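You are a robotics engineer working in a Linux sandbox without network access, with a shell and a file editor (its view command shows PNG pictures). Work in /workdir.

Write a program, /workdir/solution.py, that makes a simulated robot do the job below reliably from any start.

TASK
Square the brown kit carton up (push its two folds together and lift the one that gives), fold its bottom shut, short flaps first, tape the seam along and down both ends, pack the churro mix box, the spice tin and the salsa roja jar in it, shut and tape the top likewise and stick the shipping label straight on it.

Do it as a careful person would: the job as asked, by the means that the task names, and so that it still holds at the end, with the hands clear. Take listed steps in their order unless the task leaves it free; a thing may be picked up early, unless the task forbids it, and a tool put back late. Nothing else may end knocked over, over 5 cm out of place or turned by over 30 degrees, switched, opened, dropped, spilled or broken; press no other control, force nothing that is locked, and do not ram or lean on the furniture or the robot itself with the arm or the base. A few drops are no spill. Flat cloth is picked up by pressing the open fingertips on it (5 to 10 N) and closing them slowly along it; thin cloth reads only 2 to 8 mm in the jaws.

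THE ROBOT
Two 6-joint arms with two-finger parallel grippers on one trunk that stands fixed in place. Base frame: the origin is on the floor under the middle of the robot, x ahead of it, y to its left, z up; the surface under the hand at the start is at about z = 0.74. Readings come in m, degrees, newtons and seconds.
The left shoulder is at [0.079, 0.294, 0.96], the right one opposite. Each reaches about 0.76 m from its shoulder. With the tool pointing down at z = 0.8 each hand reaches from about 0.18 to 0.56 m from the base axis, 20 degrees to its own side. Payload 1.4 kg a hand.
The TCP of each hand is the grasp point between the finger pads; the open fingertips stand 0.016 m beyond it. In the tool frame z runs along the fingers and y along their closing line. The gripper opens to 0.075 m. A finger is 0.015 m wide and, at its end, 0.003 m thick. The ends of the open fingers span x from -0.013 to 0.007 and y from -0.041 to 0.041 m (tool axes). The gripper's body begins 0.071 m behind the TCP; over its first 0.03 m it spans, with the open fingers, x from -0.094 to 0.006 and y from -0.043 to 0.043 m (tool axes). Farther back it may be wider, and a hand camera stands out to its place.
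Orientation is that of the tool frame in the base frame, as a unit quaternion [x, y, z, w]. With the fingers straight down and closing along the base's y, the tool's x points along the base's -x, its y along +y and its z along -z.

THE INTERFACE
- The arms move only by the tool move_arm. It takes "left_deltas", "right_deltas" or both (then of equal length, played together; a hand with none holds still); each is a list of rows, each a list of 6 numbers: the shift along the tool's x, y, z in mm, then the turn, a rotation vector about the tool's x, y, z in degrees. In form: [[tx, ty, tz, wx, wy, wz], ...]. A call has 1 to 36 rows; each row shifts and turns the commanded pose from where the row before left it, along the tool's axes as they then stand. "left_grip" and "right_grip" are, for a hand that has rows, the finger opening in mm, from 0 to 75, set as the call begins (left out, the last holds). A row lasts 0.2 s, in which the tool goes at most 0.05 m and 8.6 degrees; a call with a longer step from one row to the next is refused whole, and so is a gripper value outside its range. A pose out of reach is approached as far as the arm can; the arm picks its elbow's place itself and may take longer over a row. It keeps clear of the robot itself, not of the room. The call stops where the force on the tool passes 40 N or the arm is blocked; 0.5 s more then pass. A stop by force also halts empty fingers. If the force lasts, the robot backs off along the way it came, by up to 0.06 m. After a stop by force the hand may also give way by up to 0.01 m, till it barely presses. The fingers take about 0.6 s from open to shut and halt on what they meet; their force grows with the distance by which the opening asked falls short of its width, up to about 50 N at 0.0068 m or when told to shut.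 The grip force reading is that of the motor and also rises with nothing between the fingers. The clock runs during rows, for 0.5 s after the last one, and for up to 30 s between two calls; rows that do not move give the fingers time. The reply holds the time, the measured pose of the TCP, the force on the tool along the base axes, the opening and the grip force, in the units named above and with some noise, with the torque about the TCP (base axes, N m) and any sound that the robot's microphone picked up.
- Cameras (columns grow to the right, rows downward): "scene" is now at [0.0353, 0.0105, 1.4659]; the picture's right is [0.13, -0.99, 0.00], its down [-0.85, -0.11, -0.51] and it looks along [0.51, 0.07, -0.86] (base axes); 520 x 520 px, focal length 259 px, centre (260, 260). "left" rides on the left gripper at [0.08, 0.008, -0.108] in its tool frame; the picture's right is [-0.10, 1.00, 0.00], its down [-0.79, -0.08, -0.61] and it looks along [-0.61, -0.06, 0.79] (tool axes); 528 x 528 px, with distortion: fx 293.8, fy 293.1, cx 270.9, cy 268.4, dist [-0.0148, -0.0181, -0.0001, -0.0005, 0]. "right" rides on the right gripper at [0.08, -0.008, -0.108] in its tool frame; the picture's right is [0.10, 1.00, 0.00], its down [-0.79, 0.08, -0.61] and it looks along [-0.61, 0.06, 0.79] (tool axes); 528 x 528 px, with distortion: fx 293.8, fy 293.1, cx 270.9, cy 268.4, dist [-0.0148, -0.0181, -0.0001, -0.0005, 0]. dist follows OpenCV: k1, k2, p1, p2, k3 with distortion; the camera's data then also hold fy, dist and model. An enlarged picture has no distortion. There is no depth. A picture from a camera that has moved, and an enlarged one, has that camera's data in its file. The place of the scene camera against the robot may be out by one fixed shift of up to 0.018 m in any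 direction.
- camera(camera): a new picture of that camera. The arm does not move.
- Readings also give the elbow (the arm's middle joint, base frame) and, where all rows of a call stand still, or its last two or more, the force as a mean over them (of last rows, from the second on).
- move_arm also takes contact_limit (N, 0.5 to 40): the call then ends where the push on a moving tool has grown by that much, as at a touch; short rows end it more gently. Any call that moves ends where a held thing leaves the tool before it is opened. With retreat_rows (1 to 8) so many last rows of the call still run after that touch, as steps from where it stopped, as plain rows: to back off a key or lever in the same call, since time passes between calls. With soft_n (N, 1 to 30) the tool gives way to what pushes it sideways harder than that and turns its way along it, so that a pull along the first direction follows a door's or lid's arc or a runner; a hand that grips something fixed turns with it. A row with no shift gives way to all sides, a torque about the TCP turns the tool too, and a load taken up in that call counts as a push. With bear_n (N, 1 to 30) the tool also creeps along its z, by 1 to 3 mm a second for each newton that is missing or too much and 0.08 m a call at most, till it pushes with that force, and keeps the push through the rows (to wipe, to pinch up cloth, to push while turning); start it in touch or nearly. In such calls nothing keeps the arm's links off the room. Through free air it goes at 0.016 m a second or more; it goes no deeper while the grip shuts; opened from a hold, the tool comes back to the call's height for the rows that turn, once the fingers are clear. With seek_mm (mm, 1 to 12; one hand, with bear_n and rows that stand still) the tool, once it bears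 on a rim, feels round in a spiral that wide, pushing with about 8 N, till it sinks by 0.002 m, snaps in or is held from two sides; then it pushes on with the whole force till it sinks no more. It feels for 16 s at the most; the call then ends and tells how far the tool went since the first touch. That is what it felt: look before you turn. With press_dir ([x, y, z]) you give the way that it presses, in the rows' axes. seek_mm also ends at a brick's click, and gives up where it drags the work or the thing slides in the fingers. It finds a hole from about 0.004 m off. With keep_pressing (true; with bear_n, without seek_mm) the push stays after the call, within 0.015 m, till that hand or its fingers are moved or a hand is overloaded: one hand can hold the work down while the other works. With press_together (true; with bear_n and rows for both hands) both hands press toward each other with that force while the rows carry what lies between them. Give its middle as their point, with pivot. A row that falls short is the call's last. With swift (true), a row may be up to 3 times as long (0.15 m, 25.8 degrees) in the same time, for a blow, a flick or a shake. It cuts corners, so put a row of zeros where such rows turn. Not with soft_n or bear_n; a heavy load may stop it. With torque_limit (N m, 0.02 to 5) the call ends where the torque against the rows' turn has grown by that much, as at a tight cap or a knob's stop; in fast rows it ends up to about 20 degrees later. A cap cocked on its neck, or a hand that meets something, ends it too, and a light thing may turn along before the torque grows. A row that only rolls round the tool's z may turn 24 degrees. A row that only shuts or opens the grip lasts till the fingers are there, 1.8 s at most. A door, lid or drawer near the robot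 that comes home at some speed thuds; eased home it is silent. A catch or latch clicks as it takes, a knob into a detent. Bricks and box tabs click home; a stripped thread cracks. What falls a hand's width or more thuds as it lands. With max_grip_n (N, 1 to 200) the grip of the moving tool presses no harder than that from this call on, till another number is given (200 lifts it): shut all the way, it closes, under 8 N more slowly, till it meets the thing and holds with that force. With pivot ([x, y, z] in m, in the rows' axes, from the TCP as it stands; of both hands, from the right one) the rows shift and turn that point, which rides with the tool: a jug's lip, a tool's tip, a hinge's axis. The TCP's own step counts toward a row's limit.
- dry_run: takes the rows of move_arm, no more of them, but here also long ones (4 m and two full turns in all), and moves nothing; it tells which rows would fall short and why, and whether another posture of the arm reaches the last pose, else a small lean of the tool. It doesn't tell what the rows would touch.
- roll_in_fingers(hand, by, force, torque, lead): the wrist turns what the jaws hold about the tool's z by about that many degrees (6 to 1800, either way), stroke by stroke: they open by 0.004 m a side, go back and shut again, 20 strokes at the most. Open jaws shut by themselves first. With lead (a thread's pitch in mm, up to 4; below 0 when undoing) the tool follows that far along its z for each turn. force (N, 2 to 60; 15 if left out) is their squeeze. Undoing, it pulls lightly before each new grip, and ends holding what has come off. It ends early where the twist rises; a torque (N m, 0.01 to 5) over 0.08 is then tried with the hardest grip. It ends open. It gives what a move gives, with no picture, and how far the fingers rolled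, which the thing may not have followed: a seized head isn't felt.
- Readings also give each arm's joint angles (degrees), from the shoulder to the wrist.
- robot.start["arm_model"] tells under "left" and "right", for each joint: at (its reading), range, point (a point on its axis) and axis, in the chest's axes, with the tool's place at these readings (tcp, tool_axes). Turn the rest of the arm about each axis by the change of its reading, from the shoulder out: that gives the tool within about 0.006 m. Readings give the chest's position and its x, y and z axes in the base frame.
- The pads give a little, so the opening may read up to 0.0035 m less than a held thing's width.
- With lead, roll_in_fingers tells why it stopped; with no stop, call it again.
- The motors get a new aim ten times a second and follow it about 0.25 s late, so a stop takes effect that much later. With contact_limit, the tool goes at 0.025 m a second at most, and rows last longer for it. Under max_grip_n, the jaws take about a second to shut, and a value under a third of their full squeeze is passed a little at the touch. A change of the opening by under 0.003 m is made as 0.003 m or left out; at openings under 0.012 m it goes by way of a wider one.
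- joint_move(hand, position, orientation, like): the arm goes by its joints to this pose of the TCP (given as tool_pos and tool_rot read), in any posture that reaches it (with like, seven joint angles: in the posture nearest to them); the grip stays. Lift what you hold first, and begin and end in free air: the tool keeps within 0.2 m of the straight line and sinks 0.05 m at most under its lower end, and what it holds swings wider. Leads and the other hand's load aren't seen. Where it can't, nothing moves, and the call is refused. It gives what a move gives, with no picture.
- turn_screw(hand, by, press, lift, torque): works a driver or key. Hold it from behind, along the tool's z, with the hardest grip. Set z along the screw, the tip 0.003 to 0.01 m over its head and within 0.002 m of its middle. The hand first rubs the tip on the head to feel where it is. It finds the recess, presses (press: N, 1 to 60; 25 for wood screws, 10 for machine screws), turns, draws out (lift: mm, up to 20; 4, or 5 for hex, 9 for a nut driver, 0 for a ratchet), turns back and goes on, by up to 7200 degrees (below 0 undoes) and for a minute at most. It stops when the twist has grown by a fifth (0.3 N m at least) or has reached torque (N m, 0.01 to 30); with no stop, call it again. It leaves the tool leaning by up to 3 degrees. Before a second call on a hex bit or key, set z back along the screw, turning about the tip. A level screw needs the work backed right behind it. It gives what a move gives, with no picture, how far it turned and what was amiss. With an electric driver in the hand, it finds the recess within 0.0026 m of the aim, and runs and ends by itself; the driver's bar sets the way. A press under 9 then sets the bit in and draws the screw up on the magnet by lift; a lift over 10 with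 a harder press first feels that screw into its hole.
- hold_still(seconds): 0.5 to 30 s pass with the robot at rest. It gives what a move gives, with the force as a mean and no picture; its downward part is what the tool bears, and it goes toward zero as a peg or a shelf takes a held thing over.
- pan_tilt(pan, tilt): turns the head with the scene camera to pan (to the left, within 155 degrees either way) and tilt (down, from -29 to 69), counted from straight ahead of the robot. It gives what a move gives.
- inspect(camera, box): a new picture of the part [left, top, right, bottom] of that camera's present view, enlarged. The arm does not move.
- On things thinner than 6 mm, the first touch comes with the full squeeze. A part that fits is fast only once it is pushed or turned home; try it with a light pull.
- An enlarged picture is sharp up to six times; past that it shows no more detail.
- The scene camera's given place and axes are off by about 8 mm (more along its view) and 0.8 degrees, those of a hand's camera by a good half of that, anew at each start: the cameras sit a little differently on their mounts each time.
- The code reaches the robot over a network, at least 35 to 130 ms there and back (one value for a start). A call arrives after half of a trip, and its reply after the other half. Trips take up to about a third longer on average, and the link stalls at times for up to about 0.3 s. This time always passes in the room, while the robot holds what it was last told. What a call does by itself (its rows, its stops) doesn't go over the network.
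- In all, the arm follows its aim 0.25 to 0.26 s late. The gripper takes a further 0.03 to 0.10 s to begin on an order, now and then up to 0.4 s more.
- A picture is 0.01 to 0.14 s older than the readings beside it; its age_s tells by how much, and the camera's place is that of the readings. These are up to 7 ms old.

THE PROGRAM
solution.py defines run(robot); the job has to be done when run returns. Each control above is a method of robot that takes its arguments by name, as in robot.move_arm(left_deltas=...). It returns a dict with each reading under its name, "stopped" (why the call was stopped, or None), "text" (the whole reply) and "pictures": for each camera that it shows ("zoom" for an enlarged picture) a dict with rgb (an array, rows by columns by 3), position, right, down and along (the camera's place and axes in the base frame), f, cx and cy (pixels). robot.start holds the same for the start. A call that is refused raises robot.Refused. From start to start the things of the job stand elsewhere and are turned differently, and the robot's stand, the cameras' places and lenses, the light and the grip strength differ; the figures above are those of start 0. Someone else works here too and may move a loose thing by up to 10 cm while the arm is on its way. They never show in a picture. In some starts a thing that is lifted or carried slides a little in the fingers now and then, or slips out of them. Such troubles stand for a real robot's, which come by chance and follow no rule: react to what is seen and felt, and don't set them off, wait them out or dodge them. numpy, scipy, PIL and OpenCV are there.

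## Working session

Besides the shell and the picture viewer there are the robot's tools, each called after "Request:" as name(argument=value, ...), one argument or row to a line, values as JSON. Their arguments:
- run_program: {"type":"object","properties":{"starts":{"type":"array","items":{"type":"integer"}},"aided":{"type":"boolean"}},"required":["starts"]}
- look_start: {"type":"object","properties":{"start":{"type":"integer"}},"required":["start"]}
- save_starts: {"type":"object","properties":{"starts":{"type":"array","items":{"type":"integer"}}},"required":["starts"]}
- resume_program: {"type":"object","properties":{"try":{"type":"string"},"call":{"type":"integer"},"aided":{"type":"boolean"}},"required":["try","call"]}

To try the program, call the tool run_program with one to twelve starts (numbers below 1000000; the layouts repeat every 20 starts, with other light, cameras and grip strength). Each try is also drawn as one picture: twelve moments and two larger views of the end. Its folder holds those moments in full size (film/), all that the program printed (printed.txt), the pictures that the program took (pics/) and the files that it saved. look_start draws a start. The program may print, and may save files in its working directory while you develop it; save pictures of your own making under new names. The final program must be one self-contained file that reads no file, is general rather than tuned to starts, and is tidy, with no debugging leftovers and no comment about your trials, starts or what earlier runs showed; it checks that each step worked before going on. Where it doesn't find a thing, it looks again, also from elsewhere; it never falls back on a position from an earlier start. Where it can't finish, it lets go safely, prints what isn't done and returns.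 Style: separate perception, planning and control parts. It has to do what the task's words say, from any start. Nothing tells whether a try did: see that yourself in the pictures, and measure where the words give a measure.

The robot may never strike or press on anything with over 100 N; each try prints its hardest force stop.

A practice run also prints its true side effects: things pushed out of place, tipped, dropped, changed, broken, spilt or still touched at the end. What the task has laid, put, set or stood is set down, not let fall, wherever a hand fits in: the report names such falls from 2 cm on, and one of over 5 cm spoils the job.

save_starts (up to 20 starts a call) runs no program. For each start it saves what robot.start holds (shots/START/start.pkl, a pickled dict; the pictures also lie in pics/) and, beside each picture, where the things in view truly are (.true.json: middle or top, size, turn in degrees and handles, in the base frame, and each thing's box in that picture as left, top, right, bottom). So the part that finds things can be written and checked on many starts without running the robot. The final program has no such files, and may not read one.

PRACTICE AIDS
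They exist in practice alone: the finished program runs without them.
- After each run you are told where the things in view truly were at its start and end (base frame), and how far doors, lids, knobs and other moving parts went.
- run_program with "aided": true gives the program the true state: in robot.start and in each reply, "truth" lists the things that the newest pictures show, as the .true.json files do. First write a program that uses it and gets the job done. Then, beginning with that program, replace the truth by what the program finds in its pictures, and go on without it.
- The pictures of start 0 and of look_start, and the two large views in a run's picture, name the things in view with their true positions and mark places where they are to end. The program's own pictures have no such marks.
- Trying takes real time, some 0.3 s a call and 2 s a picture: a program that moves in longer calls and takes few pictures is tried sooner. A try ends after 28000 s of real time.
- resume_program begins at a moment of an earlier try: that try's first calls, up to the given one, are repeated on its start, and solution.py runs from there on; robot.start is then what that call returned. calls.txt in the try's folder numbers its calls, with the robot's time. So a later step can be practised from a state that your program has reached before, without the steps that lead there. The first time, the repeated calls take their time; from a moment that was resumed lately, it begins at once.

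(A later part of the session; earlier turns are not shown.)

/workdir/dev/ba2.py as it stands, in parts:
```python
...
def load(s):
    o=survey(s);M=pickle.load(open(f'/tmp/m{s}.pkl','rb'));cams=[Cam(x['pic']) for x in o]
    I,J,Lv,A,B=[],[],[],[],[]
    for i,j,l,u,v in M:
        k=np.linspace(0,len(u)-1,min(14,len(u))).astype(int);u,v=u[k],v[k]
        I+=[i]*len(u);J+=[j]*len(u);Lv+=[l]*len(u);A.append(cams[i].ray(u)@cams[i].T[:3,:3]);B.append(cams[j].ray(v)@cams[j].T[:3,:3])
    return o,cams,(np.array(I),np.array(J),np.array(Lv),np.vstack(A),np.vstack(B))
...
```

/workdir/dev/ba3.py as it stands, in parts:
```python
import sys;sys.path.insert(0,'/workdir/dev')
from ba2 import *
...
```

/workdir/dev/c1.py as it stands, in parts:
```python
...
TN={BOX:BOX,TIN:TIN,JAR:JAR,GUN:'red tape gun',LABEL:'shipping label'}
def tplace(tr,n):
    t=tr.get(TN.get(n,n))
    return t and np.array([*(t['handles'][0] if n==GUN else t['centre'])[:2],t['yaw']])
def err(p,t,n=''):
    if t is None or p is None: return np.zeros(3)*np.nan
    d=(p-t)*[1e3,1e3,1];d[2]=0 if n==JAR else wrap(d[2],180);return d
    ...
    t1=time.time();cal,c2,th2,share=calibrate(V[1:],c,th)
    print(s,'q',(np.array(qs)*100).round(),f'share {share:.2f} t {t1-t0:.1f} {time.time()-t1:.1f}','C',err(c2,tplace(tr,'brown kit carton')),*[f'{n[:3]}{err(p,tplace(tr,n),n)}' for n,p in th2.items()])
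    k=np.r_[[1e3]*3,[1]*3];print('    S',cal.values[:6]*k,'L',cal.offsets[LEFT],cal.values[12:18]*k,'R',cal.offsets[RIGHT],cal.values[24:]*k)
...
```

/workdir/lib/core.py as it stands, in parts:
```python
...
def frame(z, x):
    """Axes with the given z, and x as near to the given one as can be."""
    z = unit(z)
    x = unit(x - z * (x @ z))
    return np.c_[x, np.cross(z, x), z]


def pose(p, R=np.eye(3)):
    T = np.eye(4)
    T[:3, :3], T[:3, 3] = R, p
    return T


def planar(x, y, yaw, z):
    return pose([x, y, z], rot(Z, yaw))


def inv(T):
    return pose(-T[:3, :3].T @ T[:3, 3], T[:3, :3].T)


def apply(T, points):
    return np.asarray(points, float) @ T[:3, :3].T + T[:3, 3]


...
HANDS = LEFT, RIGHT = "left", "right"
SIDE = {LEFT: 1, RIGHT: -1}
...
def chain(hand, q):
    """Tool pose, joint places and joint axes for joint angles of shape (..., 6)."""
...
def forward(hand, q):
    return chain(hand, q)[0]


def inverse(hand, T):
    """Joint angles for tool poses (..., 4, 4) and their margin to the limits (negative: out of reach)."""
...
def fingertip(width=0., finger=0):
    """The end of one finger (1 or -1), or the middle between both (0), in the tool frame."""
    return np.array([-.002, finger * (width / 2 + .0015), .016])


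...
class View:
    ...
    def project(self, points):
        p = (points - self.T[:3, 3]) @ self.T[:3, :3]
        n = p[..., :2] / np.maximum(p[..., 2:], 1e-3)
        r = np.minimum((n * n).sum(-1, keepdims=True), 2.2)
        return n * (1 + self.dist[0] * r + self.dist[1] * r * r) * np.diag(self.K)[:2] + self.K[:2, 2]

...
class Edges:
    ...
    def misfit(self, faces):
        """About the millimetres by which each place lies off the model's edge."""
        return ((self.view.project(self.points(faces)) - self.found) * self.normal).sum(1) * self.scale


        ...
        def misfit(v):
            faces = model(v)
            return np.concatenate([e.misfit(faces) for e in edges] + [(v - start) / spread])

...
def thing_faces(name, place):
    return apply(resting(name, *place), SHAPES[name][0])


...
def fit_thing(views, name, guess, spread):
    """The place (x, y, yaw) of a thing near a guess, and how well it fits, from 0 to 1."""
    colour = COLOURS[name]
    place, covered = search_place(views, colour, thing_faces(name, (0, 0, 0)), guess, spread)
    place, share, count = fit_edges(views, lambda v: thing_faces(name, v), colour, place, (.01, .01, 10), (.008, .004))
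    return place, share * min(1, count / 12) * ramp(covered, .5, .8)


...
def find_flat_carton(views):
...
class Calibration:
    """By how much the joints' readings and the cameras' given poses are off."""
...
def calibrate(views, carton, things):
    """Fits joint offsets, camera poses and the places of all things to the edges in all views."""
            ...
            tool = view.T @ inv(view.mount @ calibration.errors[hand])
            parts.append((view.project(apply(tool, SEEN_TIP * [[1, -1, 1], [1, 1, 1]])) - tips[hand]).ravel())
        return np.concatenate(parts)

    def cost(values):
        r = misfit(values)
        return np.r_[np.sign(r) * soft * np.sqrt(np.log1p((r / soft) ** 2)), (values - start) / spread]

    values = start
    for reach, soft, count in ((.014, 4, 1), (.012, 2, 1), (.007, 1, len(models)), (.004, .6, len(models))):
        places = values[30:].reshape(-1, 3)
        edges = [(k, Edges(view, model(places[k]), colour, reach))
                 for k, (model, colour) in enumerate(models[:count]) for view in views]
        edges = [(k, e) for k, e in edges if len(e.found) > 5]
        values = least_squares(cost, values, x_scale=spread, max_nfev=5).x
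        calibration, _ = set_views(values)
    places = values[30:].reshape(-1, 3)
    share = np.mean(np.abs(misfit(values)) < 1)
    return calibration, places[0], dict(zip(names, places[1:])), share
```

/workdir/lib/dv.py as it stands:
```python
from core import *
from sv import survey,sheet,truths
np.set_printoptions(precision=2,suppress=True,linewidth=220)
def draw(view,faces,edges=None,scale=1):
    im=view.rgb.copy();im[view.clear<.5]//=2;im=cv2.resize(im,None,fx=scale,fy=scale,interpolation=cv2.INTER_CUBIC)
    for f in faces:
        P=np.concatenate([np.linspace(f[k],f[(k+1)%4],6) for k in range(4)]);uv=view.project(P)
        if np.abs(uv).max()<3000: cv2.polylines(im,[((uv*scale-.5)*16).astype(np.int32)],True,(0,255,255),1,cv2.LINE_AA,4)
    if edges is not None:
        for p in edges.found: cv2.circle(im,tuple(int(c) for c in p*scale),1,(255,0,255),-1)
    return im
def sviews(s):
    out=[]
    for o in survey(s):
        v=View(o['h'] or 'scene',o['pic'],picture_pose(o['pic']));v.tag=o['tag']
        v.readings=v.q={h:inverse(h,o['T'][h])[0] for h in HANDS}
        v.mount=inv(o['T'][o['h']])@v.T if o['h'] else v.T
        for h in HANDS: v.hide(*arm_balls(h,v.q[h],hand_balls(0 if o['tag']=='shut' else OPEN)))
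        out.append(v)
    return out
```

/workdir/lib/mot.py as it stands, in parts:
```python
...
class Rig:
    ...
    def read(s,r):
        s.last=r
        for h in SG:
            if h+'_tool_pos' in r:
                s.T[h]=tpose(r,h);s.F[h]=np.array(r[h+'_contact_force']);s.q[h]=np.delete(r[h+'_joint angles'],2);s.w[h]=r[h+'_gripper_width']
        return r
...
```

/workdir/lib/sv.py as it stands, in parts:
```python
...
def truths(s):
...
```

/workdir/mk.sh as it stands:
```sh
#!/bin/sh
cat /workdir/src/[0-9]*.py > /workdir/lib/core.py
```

View /tmp/c2.png

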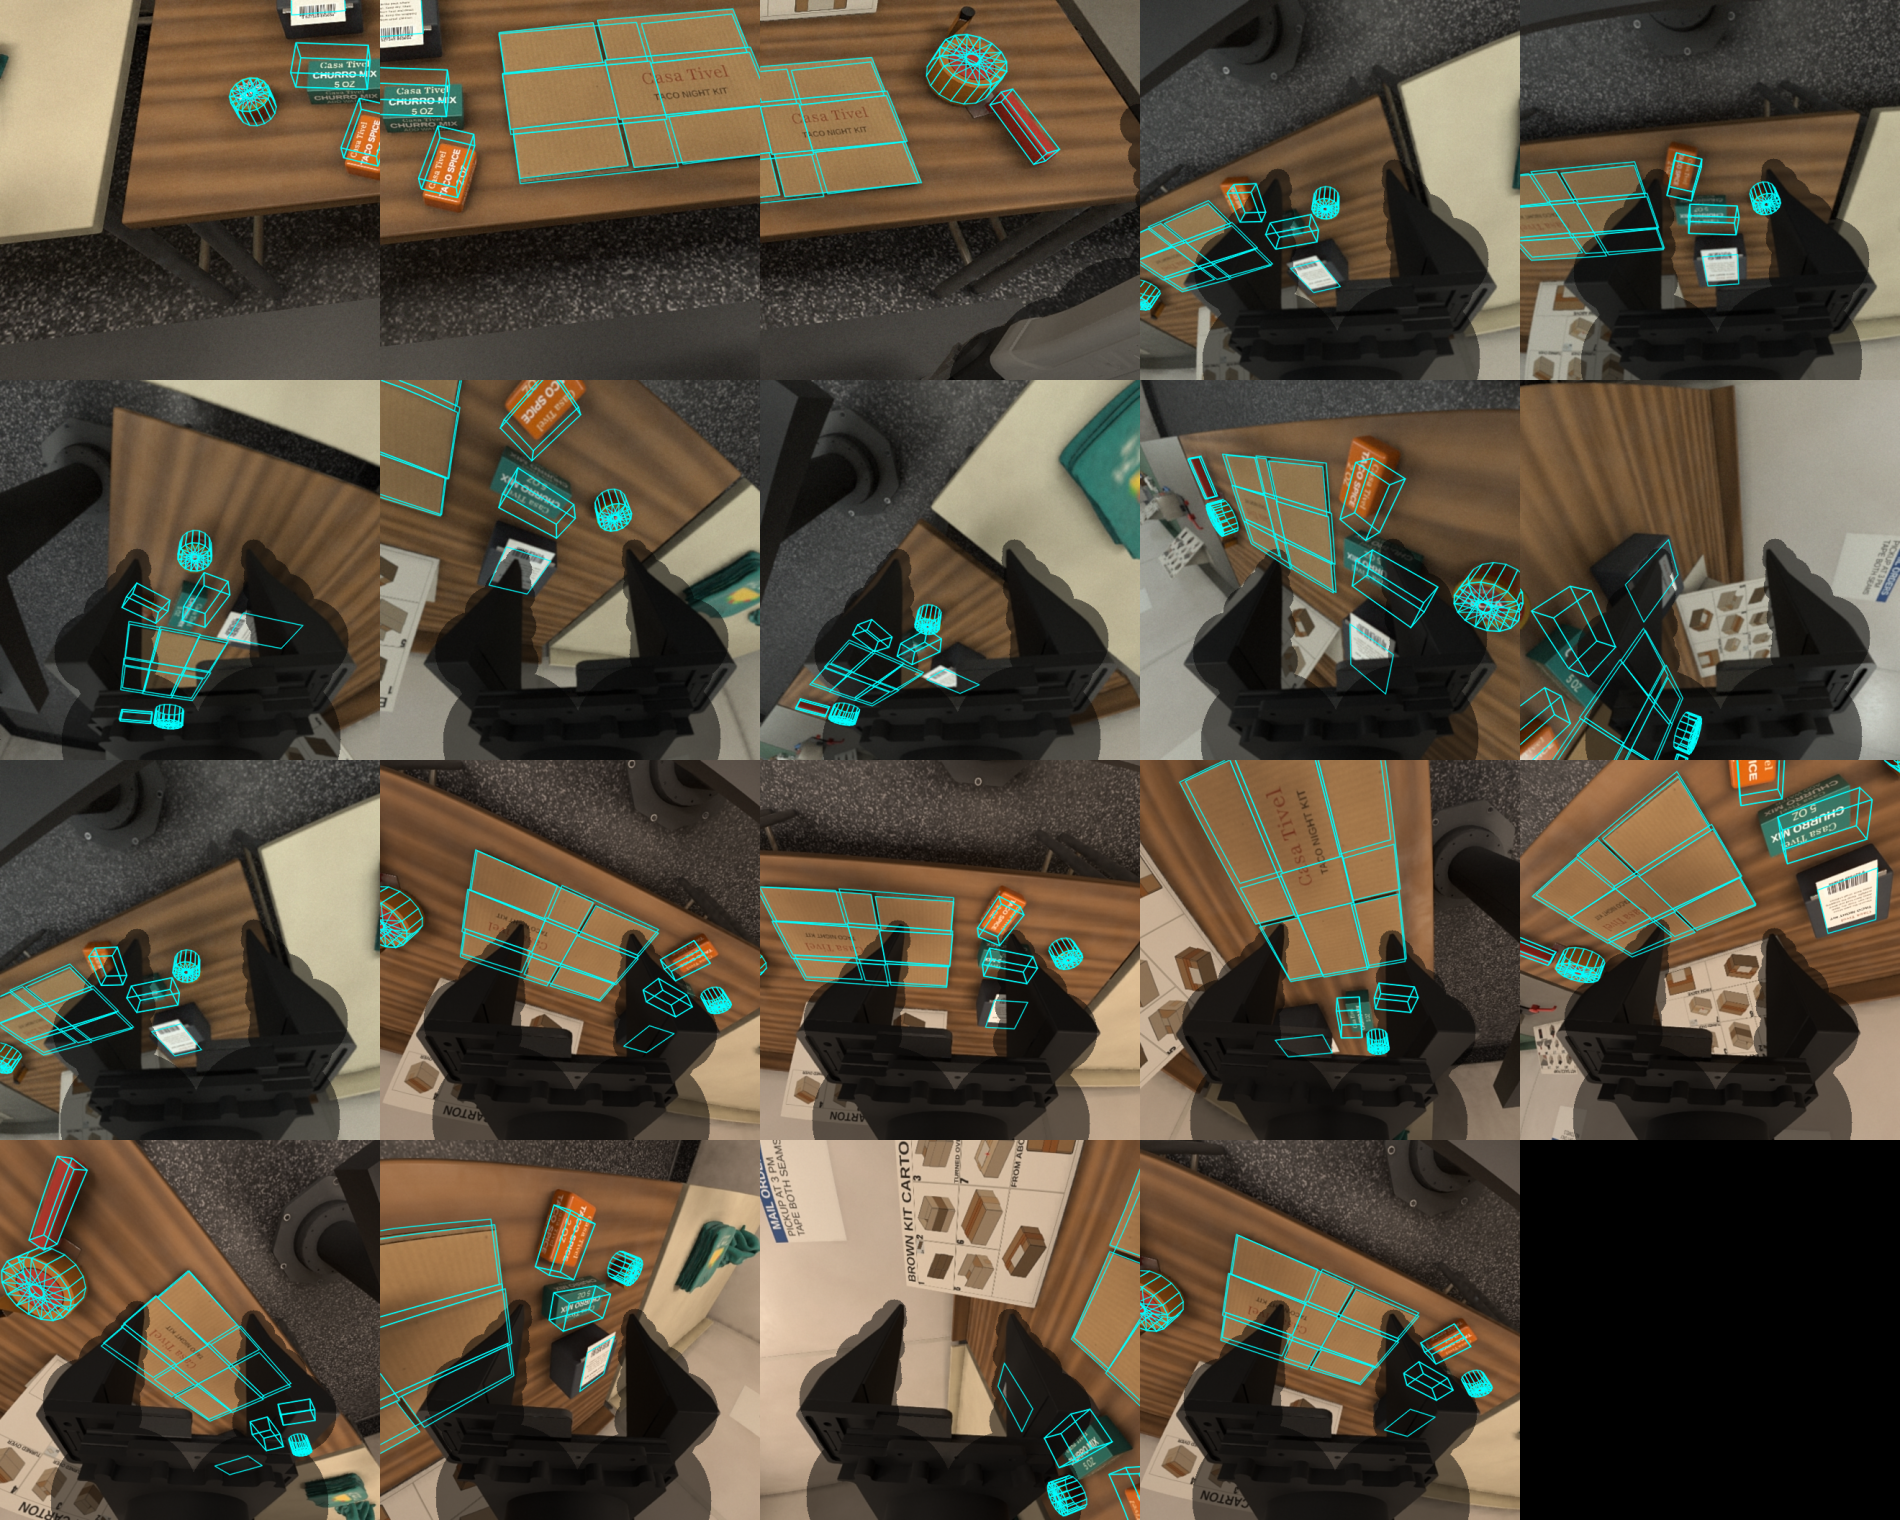

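```bash
cd /workdir; python - <<'E'
s=open('src/40_calibration.py').read()
s=s.replace('''    for reach, soft, count in ((.014, 4, 1), (.012, 2, 1), (.007, 1, len(models)), (.004, .6, len(models))):
        places = values[30:].reshape(-1, 3)
''','''    for stage, (reach, soft) in enumerate(((.014, 4), (.01, 2), (.014, 3), (.007, 1), (.004, .6))):
        places, count = values[30:].reshape(-1, 3), 1 if stage < 2 else len(models)
        if stage == 2:
            for k, name in enumerate(names, 1):
                places[k] = fit_thing(views, name, places[k], (.04, .04, 10))[0]
''').replace("    values = start\n","    values = start.copy()\n")
open('src/40_calibration.py','w').write(s)
E
./mk.sh; cat > dev/c2.py <<'E'
import sys;sys.path.insert(0,'/workdir/dev')
from c1 import *
import core,inspect
np.set_printoptions(precision=1)
src=inspect.getsource(core.calibrate).replace("        values = least_squares(cost","        if stage==4: KEEP.update(edges=edges,tips=tips,models=models,names=names,by_hand=by_hand)\n        values = least_squares(cost")
core.KEEP={};exec(src,core.__dict__)
for s in map(int,sys.argv[1:]):
    V=[v for v in sviews(s) if v.tag!='shut'];tr=truths(s);vs=V[:4]
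    c,q=find_flat_carton(vs);d=c-tplace(tr,'brown kit carton');d[2]=0
    th={n:fit_thing(vs,n,tplace(tr,n)+d,(.02,.02,5))[0] for n in TN if tplace(tr,n) is not None}
    cal,c2,th2,share=core.calibrate(V[1:],c,th)
    print(s,f'share {share:.2f}','C',err(c2,tplace(tr,'brown kit carton')),*[f'{n[:3]}{err(p,tplace(tr,n),n)}' for n,p in th2.items()])
    K=core.KEEP
    for v in V: v.rgb=v.light=v.green=v.blue=v.clear=None;v.paints={}
    pickle.dump(dict(V=V[1:],edges=K['edges'],tips=K['tips'],names=K['names'],x=np.r_[cal.values,c2,np.ravel(list(th2.values()))],truth=[tplace(tr,n) for n in ['brown kit carton']+K['names']]),open(f'/tmp/k{s}.pkl','wb'))
E
OMP_NUM_THREADS=1 python dev/c2.py 0 1 2 3 4 5 > /tmp/o1 2>&1 & OMP_NUM_THREADS=1 python dev/c2.py 6 7 8 9 10 11 >/tmp/o2 2>&1; wait; cat /tmp/o1 /tmp/o2
```

```text
0 share 0.91 C [ 7.7 -3.9 -0.7] chu[10.9 -4.6  0. ] spi[ 9.  -4.7 -0.6] sal[11.6 -5.   0. ] tap[ 9.1 -3.6  0.6] lab[ 8.6 -7.  -1.2]
1 share 0.94 C [-12.7  -4.5  -0.2] chu[-9.4 -5.3 -0.2] spi[-11.   -4.2  -0.2] sal[-8.5 -3.5  0. ] tap[-13.4  -2.4   1.5] lab[-10.3  -5.6  -0.8]
2 share 0.88 C [-0.4  8.7  1.3] chu[-5.3  7.4  1.4] spi[-4.   4.6  1.7] sal[-6.9  8.7  0. ] tap[13.9  7.5  2.9] lab[-7.2 10.6  1.3]
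3 share 0.92 C [-12.8  -6.9  -0.6] chu[-9.5 -7.4 -0.2] spi[-11.7  -6.4  -0.3] sal[-8.1 -7.1  0. ] tap[-14.   -5.9   0.2] lab[-10.8  -8.4  -0.3]
4 share 0.91 C [-3.4  7.6  0.9] chu[-9.8  8.2  1.4] spi[-6.5  8.4  1.2] sal[-11.2   6.2   0. ] tap[ 9.1 10.2  3.1] lab[-10.1  11.1   1.5]
5 share 0.89 C [-1.7  4.4  0.9] chu[-2.8  3.9  0.2] spi[-1.9  3.8  0.3] sal[-2.4  4.4  0. ] lab[-3.7  4.9  0.7]
6 share 0.90 C [-0.7  5.5 -0.5] chu[-0.7  4.4  0.6] spi[-0.4  6.9  2.7] sal[0.  5.3 0. ] tap[4.2 5.5 2.3] lab[-3.   5.6 -0. ]
7 share 0.91 C [-6.   0.7  0.1] chu[-5.6  0.4 -0.4] spi[-5.9  0.9  1.4] sal[-5.  1.  0.] tap[-1.5  2.1  1.9] lab[-8.2  0.5  0.2]
8 share 0.92 C [-6.  -1.4 -0.1] chu[-3.4 -2.  -0.8] spi[-1.7 -2.6 -0.9] sal[-4.4 -0.5  0. ] tap[-7.   0.1  0.1] lab[-6.  -3.3 -0.3]
9 share 0.90 C [-9.8  3.2  0.2] chu[-8.4  3.   0.2] spi[-9.5  1.3  0.1] sal[-10.4   3.5   0. ] tap[-0.4  0.1  2.6] lab[-11.2   4.8   0.8]
10 share 0.88 C [-13.   -3.5  -1. ] chu[-8.2 -5.4 -1.3] spi[-8.2 -4.4 -0.9] sal[-3.9 -3.5  0. ] tap[-16.9  -2.4   0.2] lab[-8.2 -8.1 -1. ]
11 share 0.92 C [-22.6 -20.7  -2.4] chu[ -2.2 -21.   -2.2] spi[ -9.6 -21.1  -2.6] sal[-14.5 -17.1   0. ] tap[-38.9 -18.9  -0.9] lab[-13.8 -27.4  -2.3]
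```

```bash
cd /workdir; cat > dev/c3.py <<'E'
import sys;sys.path.insert(0,'/workdir/dev')
from c1 import *
np.set_printoptions(precision=1)
M=[(2,.5,.5),(3,.3,1.),(3,.9,.5),(None,None,.9)]
def grav(h,q):
    T,P,A=chain(h,q);pts=[((P[1]+P[2])/2,1.2,1),((P[2]+P[3])/2,1.0,2),((P[3]+P[4])/2,.45,3),(apply(T,[-.035,0,-.11]),.9,5)]
    return np.array([sum(A[j]@np.cross(p-P[j],-9.8*m*Z) for p,m,k in pts if j<=k) for j in range(6)])
def solve(s,pin,G,extra=None,sp=None):
    D=pickle.load(open(f'/tmp/k{s}.pkl','rb'));V=D['V'];names=D['names'];E=[(k,e) for k,e in D['edges'] if k==0 or names[k-1]!=GUN]
    for v in V:
        if v.camera!='scene': v.g=grav(v.camera,v.readings[v.camera])
    models=[flat_carton_faces]+[lambda v,n=n:thing_faces(n,v) for n in names]
    start=np.r_[np.zeros(30),np.ravel(D['truth'])];spread=np.r_[Calibration.SPREAD if sp is None else sp,([.0005,.0005,.3] if pin else [.05,.05,10])*len(models)]
    x0=D['x'].copy();nG=len(G)
    def mis(x,G):
        c=Calibration(x[:30]);F=[m(p) for m,p in zip(models,x[30:].reshape(-1,3))]
        for v in V:
            v.T=v.mount@c.errors['scene'] if v.camera=='scene' else forward(v.camera,v.readings[v.camera]+c.offsets[v.camera]+G[3:9]*v.g+G[9:15]*np.tanh(v.g*5))@v.mount@c.errors[v.camera]
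        r=[e.misfit(F[k])*.5 for k,e in E]
        for h in HANDS:
            v=[v for v in V if v.camera==h][0];tool=v.T@inv(v.mount@c.errors[h]);r.append((v.project(apply(tool,(SEEN_TIP+G[:3]*.001)*[[1,-1,1],[1,1,1]]))-D['tips'][h]).ravel())
        r=np.concatenate(r);return np.sign(r)*.6*np.sqrt(np.log1p((r/.6)**2))
    f=lambda x,G=G: np.r_[mis(x,G),(x-start)/spread]
    r=least_squares(f,x0,x_scale=spread,max_nfev=8)
    Jg=np.array([(f(r.x,G+1e-3*e)-r.fun)/1e-3 for e in np.eye(nG)]).T;Jg-=r.jac@np.linalg.lstsq(r.jac,Jg,rcond=None)[0]
    return r.x,2*r.cost,len(r.fun),Jg.T@Jg,Jg.T@r.fun,start
if __name__=='__main__':
  G=np.zeros(15);k=np.r_[[1e3]*3,[1]*3]
  for it in range(2):
    R=[solve(s,True,G) for s in range(12)];print('cost',[round(r[1]) for r in R],[r[2] for r in R])
    H=sum(r[3] for r in R)+np.eye(15)*.1;d=-np.linalg.solve(H,sum(r[4] for r in R));G=G+d
    print('G',G.round(2).tolist(),'sd',np.sqrt(np.diag(np.linalg.inv(H))).round(2).tolist())
  for s,r in enumerate(R): x=r[0];print(s,'S',x[:6]*k,'L',x[6:12],x[12:18]*k,'R',x[18:24],x[24:30]*k)
  A=np.array([r[0][:30] for r in R]);print('sd',(np.sqrt((A**2).mean(0))*np.r_[k,[1]*6,k,[1]*6,k]));pickle.dump((G,A),open('/tmp/G.pkl','wb'))
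E
time OMP_NUM_THREADS=1 python dev/c3.py
```

```text
cost [520, 525, 501, 613, 455, 488, 444, 499, 408, 519, 456, 697] [2344, 2265, 2181, 2249, 2184, 2302, 2311, 2392, 2152, 2254, 2136, 2143]
G [0.31, 0.73, 1.62, 0.0, -0.0, 1.81, -0.35, -0.42, -1.0, 0.0, 0.85, -6.81, 0.21, 0.3, -0.6] sd [1.46, 0.73, 2.36, 3.16, 0.01, 0.11, 0.07, 0.27, 3.09, 3.16, 0.32, 0.57, 0.04, 0.09, 0.65]
cost [533, 1582, 1207, 652, 919, 517, 1259, 1121, 537, 573, 538, 881] [2344, 2265, 2181, 2249, 2184, 2302, 2311, 2392, 2152, 2254, 2136, 2143]
G [-0.36, 1.86, 5.13, 0.0, -0.01, 3.21, -0.65, -0.4, -1.74, 0.0, 0.82, -12.89, 0.38, 0.39, -0.91] sd [1.34, 0.71, 2.17, 3.16, 0.01, 0.13, 0.08, 0.29, 3.09, 3.16, 0.32, 0.66, 0.04, 0.09, 0.66]
0 S [14.7 -0.4  9.5 -0.8  0.  -0.6] L [ 0.5 -1.4 -0.8 -2.3  0.4  2.4] [ 0.9  1.3  0.4  0.4  0.3 -0.1] R [ 0.3 -0.7 -1.2 -1.3 -0.  -0.6] [-4.1  2.8 -3.5 -0.5 -0.1  0.4]
1 S [-3.5 -4.5  9.2  0.1  0.3  0.1] L [ 0.5 -1.7 -1.3 -1.1  1.6  1.5] [-2.9  0.7 -5.8  0.1  0.2 -0. ] R [-0.9 -0.2 -1.2  1.4 -1.4 -2. ] [-1.9  3.  -6.7 -0.  -0.7 -0.5]
2 S [ 1.6 -4.3 15.8 -1.7  0.6 -0.8] L [-1.2 -0.9 -0.   0.5 -1.5 -0.4] [ 2.6 -2.   2.6  0.1  0.6  0.3] R [ 0.8 -3.2  0.1 -2.3  1.5  1.6] [-0.   4.3 -4.6  0.8 -0.6 -0.2]
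3 S [-10.2  -4.    6.1  -0.2   0.6  -0.2] L [-0.8 -0.3 -1.3  0.7 -1.4  3.7] [0.7 3.5 7.  0.2 0.8 0. ] R [ 0.7 -0.1 -1.9  2.5  2.1  0.3] [ 0.1  0.9  4.9 -0.2  0.1  0. ]
4 S [  3.3   5.9 -13.1  -0.2   0.1   0.2] L [-0.2 -0.1 -2.4  2.1 -0.8 -2.8] [-2.9  3.1  3.5 -0.1 -0.9 -0.2] R [-1.1 -2.5  1.4 -2.2 -2.   1.2] [ 2.7  2.7 -3.5  0.4 -0.1  0.1]
5 S [-7.1  6.9 19.7 -0.4  0.3 -1. ] L [-0.1 -0.3 -1.7  0.9  0.3 -0. ] [-3.  -8.1  7.2 -0.4 -0.   0.3] R [ 0.7 -1.2 -1.  -0.9  1.7  2.7] [ 4.8 -3.8  7.2 -0.6  0.3  0.5]
6 S [-8.7  3.  -3.4  0.1  0.3  0. ] L [-0.8 -0.8 -1.1  0.2 -1.6 -1.5] [ 4.3  2.2 -0.6 -0.3  0.3  0.3] R [-0.7 -1.3 -0.2 -1.2 -3.4  1.7] [ 4.1  1.2 -7.  -0.5 -0.5 -0.3]
7 S [-12.4   3.1   9.5  -0.7   0.7  -0.4] L [ 0.4 -1.3 -0.5 -0.6  0.4 -2.3] [ 4.5  1.8  1.4 -0.1 -0.   0.4] R [ 0.5 -1.7 -0.7 -1.   1.4  1.4] [ 2.4  6.2  5.6 -0.7 -0.1 -0.1]
8 S [ 3.4 -0.4  1.2 -0.8 -0.2  0.3] L [ 0.1 -0.9 -1.1 -0.3 -0.4 -0.3] [ 0.4 -3.1 -3.2 -0.4  0.2  0.3] R [-0.6 -1.1 -0.5 -0.3 -1.4 -2.5] [-2.7 -1.3 -5.6 -0.2  0.4  0. ]
9 S [-3.7  0.6 20.3 -0.6  0.6 -0.2] L [ 0.2 -0.8 -1.2  0.9  0.3 -1. ] [-0.5 -4.7 -1.7 -0.2  0.2  0.1] R [ 0.3 -1.3 -0.4 -0.1  1.1  0.6] [-0.5 -0.3 13.8 -0.4 -0.2  0. ]
10 S [ 13.2 -14.   12.7  -0.8  -0.6  -0.9] L [ 0.2 -0.  -1.8  0.6  1.2  1.5] [-1.1 -1.8 -5.2  0.1  0.4  0.3] R [ 0.2 -0.8 -0.9  2.8  0.1  0.8] [-5.1  4.7  1.6  0.1 -0.5 -0.1]
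11 S [-1.5 -0.3 -3.5 -0.5 -0.7 -0.5] L [ 0.3 -1.4 -0.9 -1.2 -0.5 -1.9] [-1.3 -4.5 -3.9 -0.2  0.7  0.7] R [-0.4 -1.1  0.4  3.   0.1 -0.4] [ 1.3  3.6  8.5 -0.3 -0.2 -0.2]
sd [ 8.3  5.4 11.9  0.7  0.5  0.5  0.6  1.   1.3  1.1  1.   1.9  2.5  3.6  4.2  0.2  0.5  0.3  0.7  1.5  1.   1.8  1.7  1.5  3.   3.4  6.7  0.5  0.4  0.3]
real	0m40.491s
user	0m40.033s
sys	0m0.097s
```

```bash
cd /workdir; python - <<'E'
s=open('dev/c3.py').read()
s=s.replace("x0=D['x'].copy()","x0=D['x'].copy() if extra is None else extra")
a=s.index("if __name__")
s=s[:a]+'''if __name__=='__main__':
  G=np.zeros(15);k=np.r_[[1e3]*3,[1]*3];X0=[None]*12;free=[0,1,2,4,5,6,7]
  for it in range(4):
    R=[solve(s,True,G,X0[s]) for s in range(12)];X0=[r[0] for r in R];print('cost',[round(r[1]) for r in R],sum(r[1] for r in R))
    if it in(0,3): continue
    H=(sum(r[3] for r in R)+np.eye(15)*.1)[np.ix_(free,free)];G[free]-=np.linalg.solve(H,sum(r[4] for r in R)[free])
    print('G',G[free].round(2).tolist(),'sd',np.sqrt(np.diag(np.linalg.inv(H))).round(2).tolist())
  A=np.array(X0[:5]+X0[6:])[:,:30];K=np.r_[k,[1]*6,k,[1]*6,k];print('mean',A.mean(0)*K,'\\nsd',A.std(0)*K);pickle.dump((G,X0),open('/tmp/G.pkl','wb'))
  print(grav('left',np.array([0,20,90,70,90,0.])),grav('left',np.array([0,0,130,-40,90,0.])),grav('left',np.array([0,50,50,80,90,0.])))
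'''
open('dev/c3.py','w').write(s)
E
time OMP_NUM_THREADS=1 python dev/c3.py
```

```text
cost [520, 525, 501, 613, 455, 488, 444, 499, 408, 519, 456, 697] 6125.9082559598455
cost [520, 525, 501, 612, 454, 488, 444, 499, 408, 519, 456, 696] 6123.507970108392
G [0.65, 0.45, 0.92, 0.02, 0.73, 0.08, 0.24] sd [1.45, 0.72, 2.35, 0.0, 0.05, 0.04, 0.08]
cost [569, 558, 537, 648, 501, 511, 446, 522, 425, 538, 492, 715] 6461.405535846079
G [0.83, 0.71, 1.56, 0.04, 1.02, 0.12, 0.33] sd [1.29, 0.67, 2.15, 0.0, 0.05, 0.04, 0.08]
cost [510, 578, 529, 662, 480, 514, 448, 535, 437, 554, 501, 778] 6526.3320690227765
mean [ 0.2 -2.   6.  -0.5  0.1 -0.3 -0.1 -0.1 -4.5  0.2 -0.3 -0.  -1.3 -0.5 -0.9 -0.1  0.4  0.3 -0.1 -0.3 -4.   0.5 -0.2  0.1 -0.9  2.1  1.1 -0.2 -0.2 -0.1] 
sd [8.3 5.2 9.6 0.5 0.5 0.4 0.5 0.5 0.4 1.1 1.  2.  2.7 2.7 4.9 0.2 0.3 0.2 0.8 0.7 0.6 1.9 1.6 1.3 3.  2.5 7.  0.4 0.3 0.3]
[ 0.   7.1  4.5 -0.1  0.  -0. ] [0.  5.4 5.4 1.3 0.  0. ] [ 0.  10.3  4.5 -0.1  0.  -0. ]
real	1m26.093s
user	1m25.364s
sys	0m0.264s
```

```bash
cd /workdir; sed -i 's/SPREAD = np.r_.*/SPREAD = np.r_[[.01] * 3, [.55] * 3, ([.6] * 3 + [1.6] * 3 + [.004] * 3 + [.35] * 3) * 2]/' src/40_calibration.py; ./mk.sh; cat > dev/c4.py <<'E'
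import sys;sys.path.insert(0,'/workdir/dev')
from c3 import *
G=np.zeros(15)
def ops():
    for h in HANDS:
        s=SIDE[h]
        for p,z,x in [([.42,-.1+.12*s,.76],-Z-s*Y,-X),([.45,-.1+.1*s,.9],-Z+.2*X,-X),([.4,.3*s,.77],-Z,-X),([.5,-.05+.12*s,.87],X*.5-s*Y,-s*X),([.45,-.1*(s<0)+.15*(s>0),1.0],X+.3*Y*(s<0),-Z)]:
            yield h,inverse(h,pose(p,frame(z,x)))[0]
pins=[solve(s,True,G)[0] for s in range(12)];pickle.dump(pins,open('/workdir/dev/pins.pkl','wb'))
for w in (1,.4,.2):
  E=[];C=[]
  for s in range(12):
    xp=pins[s];xf=solve(s,False,G,xp.copy(),Calibration.SPREAD*w)[0];cp,cf=Calibration(xp[:30]),Calibration(xf[:30])
    Cp,Cf=planar(*xp[30:33],0),planar(*xf[30:33],0);C.append((xf[30:33]-xp[30:33])*[1e3,1e3,1])
    E.append([apply(inv(Cf),apply(forward(h,q+cf.offsets[h]),fingertip()))-apply(inv(Cp),apply(forward(h,q+cp.offsets[h]),fingertip())) for h,q in ops()])
  E=np.array(E)*1e3;print(w,'gauge rms',np.sqrt((np.array(C)**2).mean(0)),'op rms',np.sqrt((E**2).mean((0,1))),'max',np.abs(E).max((0,1)),'per start',np.linalg.norm(E,axis=2).max(1))
E0=np.array([[apply(forward(h,q+Calibration(x[:30]).offsets[h]),fingertip())-apply(forward(h,q),fingertip()) for h,q in ops()] for x in pins])*1e3;print('uncal',np.sqrt((E0**2).mean((0,1))),np.abs(E0).max((0,1)))
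E
time OMP_NUM_THREADS=1 python dev/c4.py
```

```text
1 gauge rms [9.2 6.7 0.8] op rms [3.  5.  1.8] max [12.4 17.3  8.6] per start [ 8.5 10.7  7.  10.6  7.9  3.5  2.5  4.9  4.4  8.5 12.1 21.9]
0.4 gauge rms [7.9 3.8 0.5] op rms [2.5 4.5 1.6] max [ 8.8 12.6  5.9] per start [ 7.4  9.3  2.5 10.1  8.   2.7  2.8  4.8  3.8  8.8 11.1 15.9]
0.2 gauge rms [5.3 3.3 0.4] op rms [2.3 3.7 1.5] max [8.4 9.7 4.7] per start [ 5.   5.  10.   8.7  9.6  6.   3.7  4.6  4.3 10.   8.6  5.2]
uncal [5.4 3.1 5.8] [24.  10.4 27.3]
real	1m33.089s
user	1m32.354s
sys	0m0.193s
```

```bash
cd /workdir; python - <<'E'
s=open('dev/c3.py').read()
s=s.replace("r=[e.misfit(F[k])*.5 for k,e in E]","r=np.concatenate([e.misfit(F[k])*.5 for k,e in E]);r=[np.sign(r)*.6*np.sqrt(np.log1p((r/.6)**2))*W[0]]")
s=s.replace("r=np.concatenate(r);return np.sign(r)*.6*np.sqrt(np.log1p((r/.6)**2))","return np.concatenate(r)").replace("def grav","W=[.5]\ndef grav")
s=s.replace("return r.x,2*r.cost","return r.x,r.fun[-len(x0)-8:-len(x0)]")
open('dev/c3.py','w').write(s)
s=open('dev/c4.py').read()
s=s.replace("pins=[solve(s,True,G)[0] for s in range(12)]","R=[solve(s,True,G) for s in range(12)];pins=[r[0] for r in R];print(np.array([r[1] for r in R]).std(0),np.array([r[1] for r in R]).mean(0),np.array(pins_:=[p[:30] for p in pins]).mean(0)[[12,13,14,24,25,26]]*1e3)")
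s=s.replace("for w in (1,.4,.2):","for w in (.5,.25):\n  W[0]=w").replace("Calibration.SPREAD*w","Calibration.SPREAD").replace("np.linalg.norm(E,axis=2).max(1))","np.linalg.norm(E,axis=2).max(1),'per pose',np.sqrt((E**2).sum(2).mean(0)))")
open('dev/c4.py','w').write(s)
E
time OMP_NUM_THREADS=1 python dev/c4.py
```

```text
[0.7 0.3 0.6 0.3 1.  0.6 1.1 0.3] [ 1.3  0.1 -1.5  0.4  1.3  0.  -1.1  0.1] [-0.6  1.5  3.   0.4  2.4  2. ]
0.5 gauge rms [7.2 4.9 0.6] op rms [2.5 3.8 1.7] max [10.3 13.7  7.8] per start [ 9.8  7.5  2.6  9.1  4.7  1.7  4.6  2.8  3.3  6.5  8.8 17.8] per pose [2.9 3.2 3.9 4.2 4.5 5.5 4.3 4.9 7.  6.7]
0.25 gauge rms [5.  3.  0.4] op rms [2.1 3.3 1.1] max [6.2 7.7 3.7] per start [ 9.6  5.3  7.2  6.2  5.4  3.6  4.8  2.3  2.9  4.9  7.2 10. ] per pose [3.3 3.3 4.1 4.6 4.8 3.9 3.2 3.6 4.9 4.4]
uncal [5.1 3.  5.5] [22.7 11.  26.4]
real	1m16.230s
user	1m15.166s
sys	0m0.218s
```

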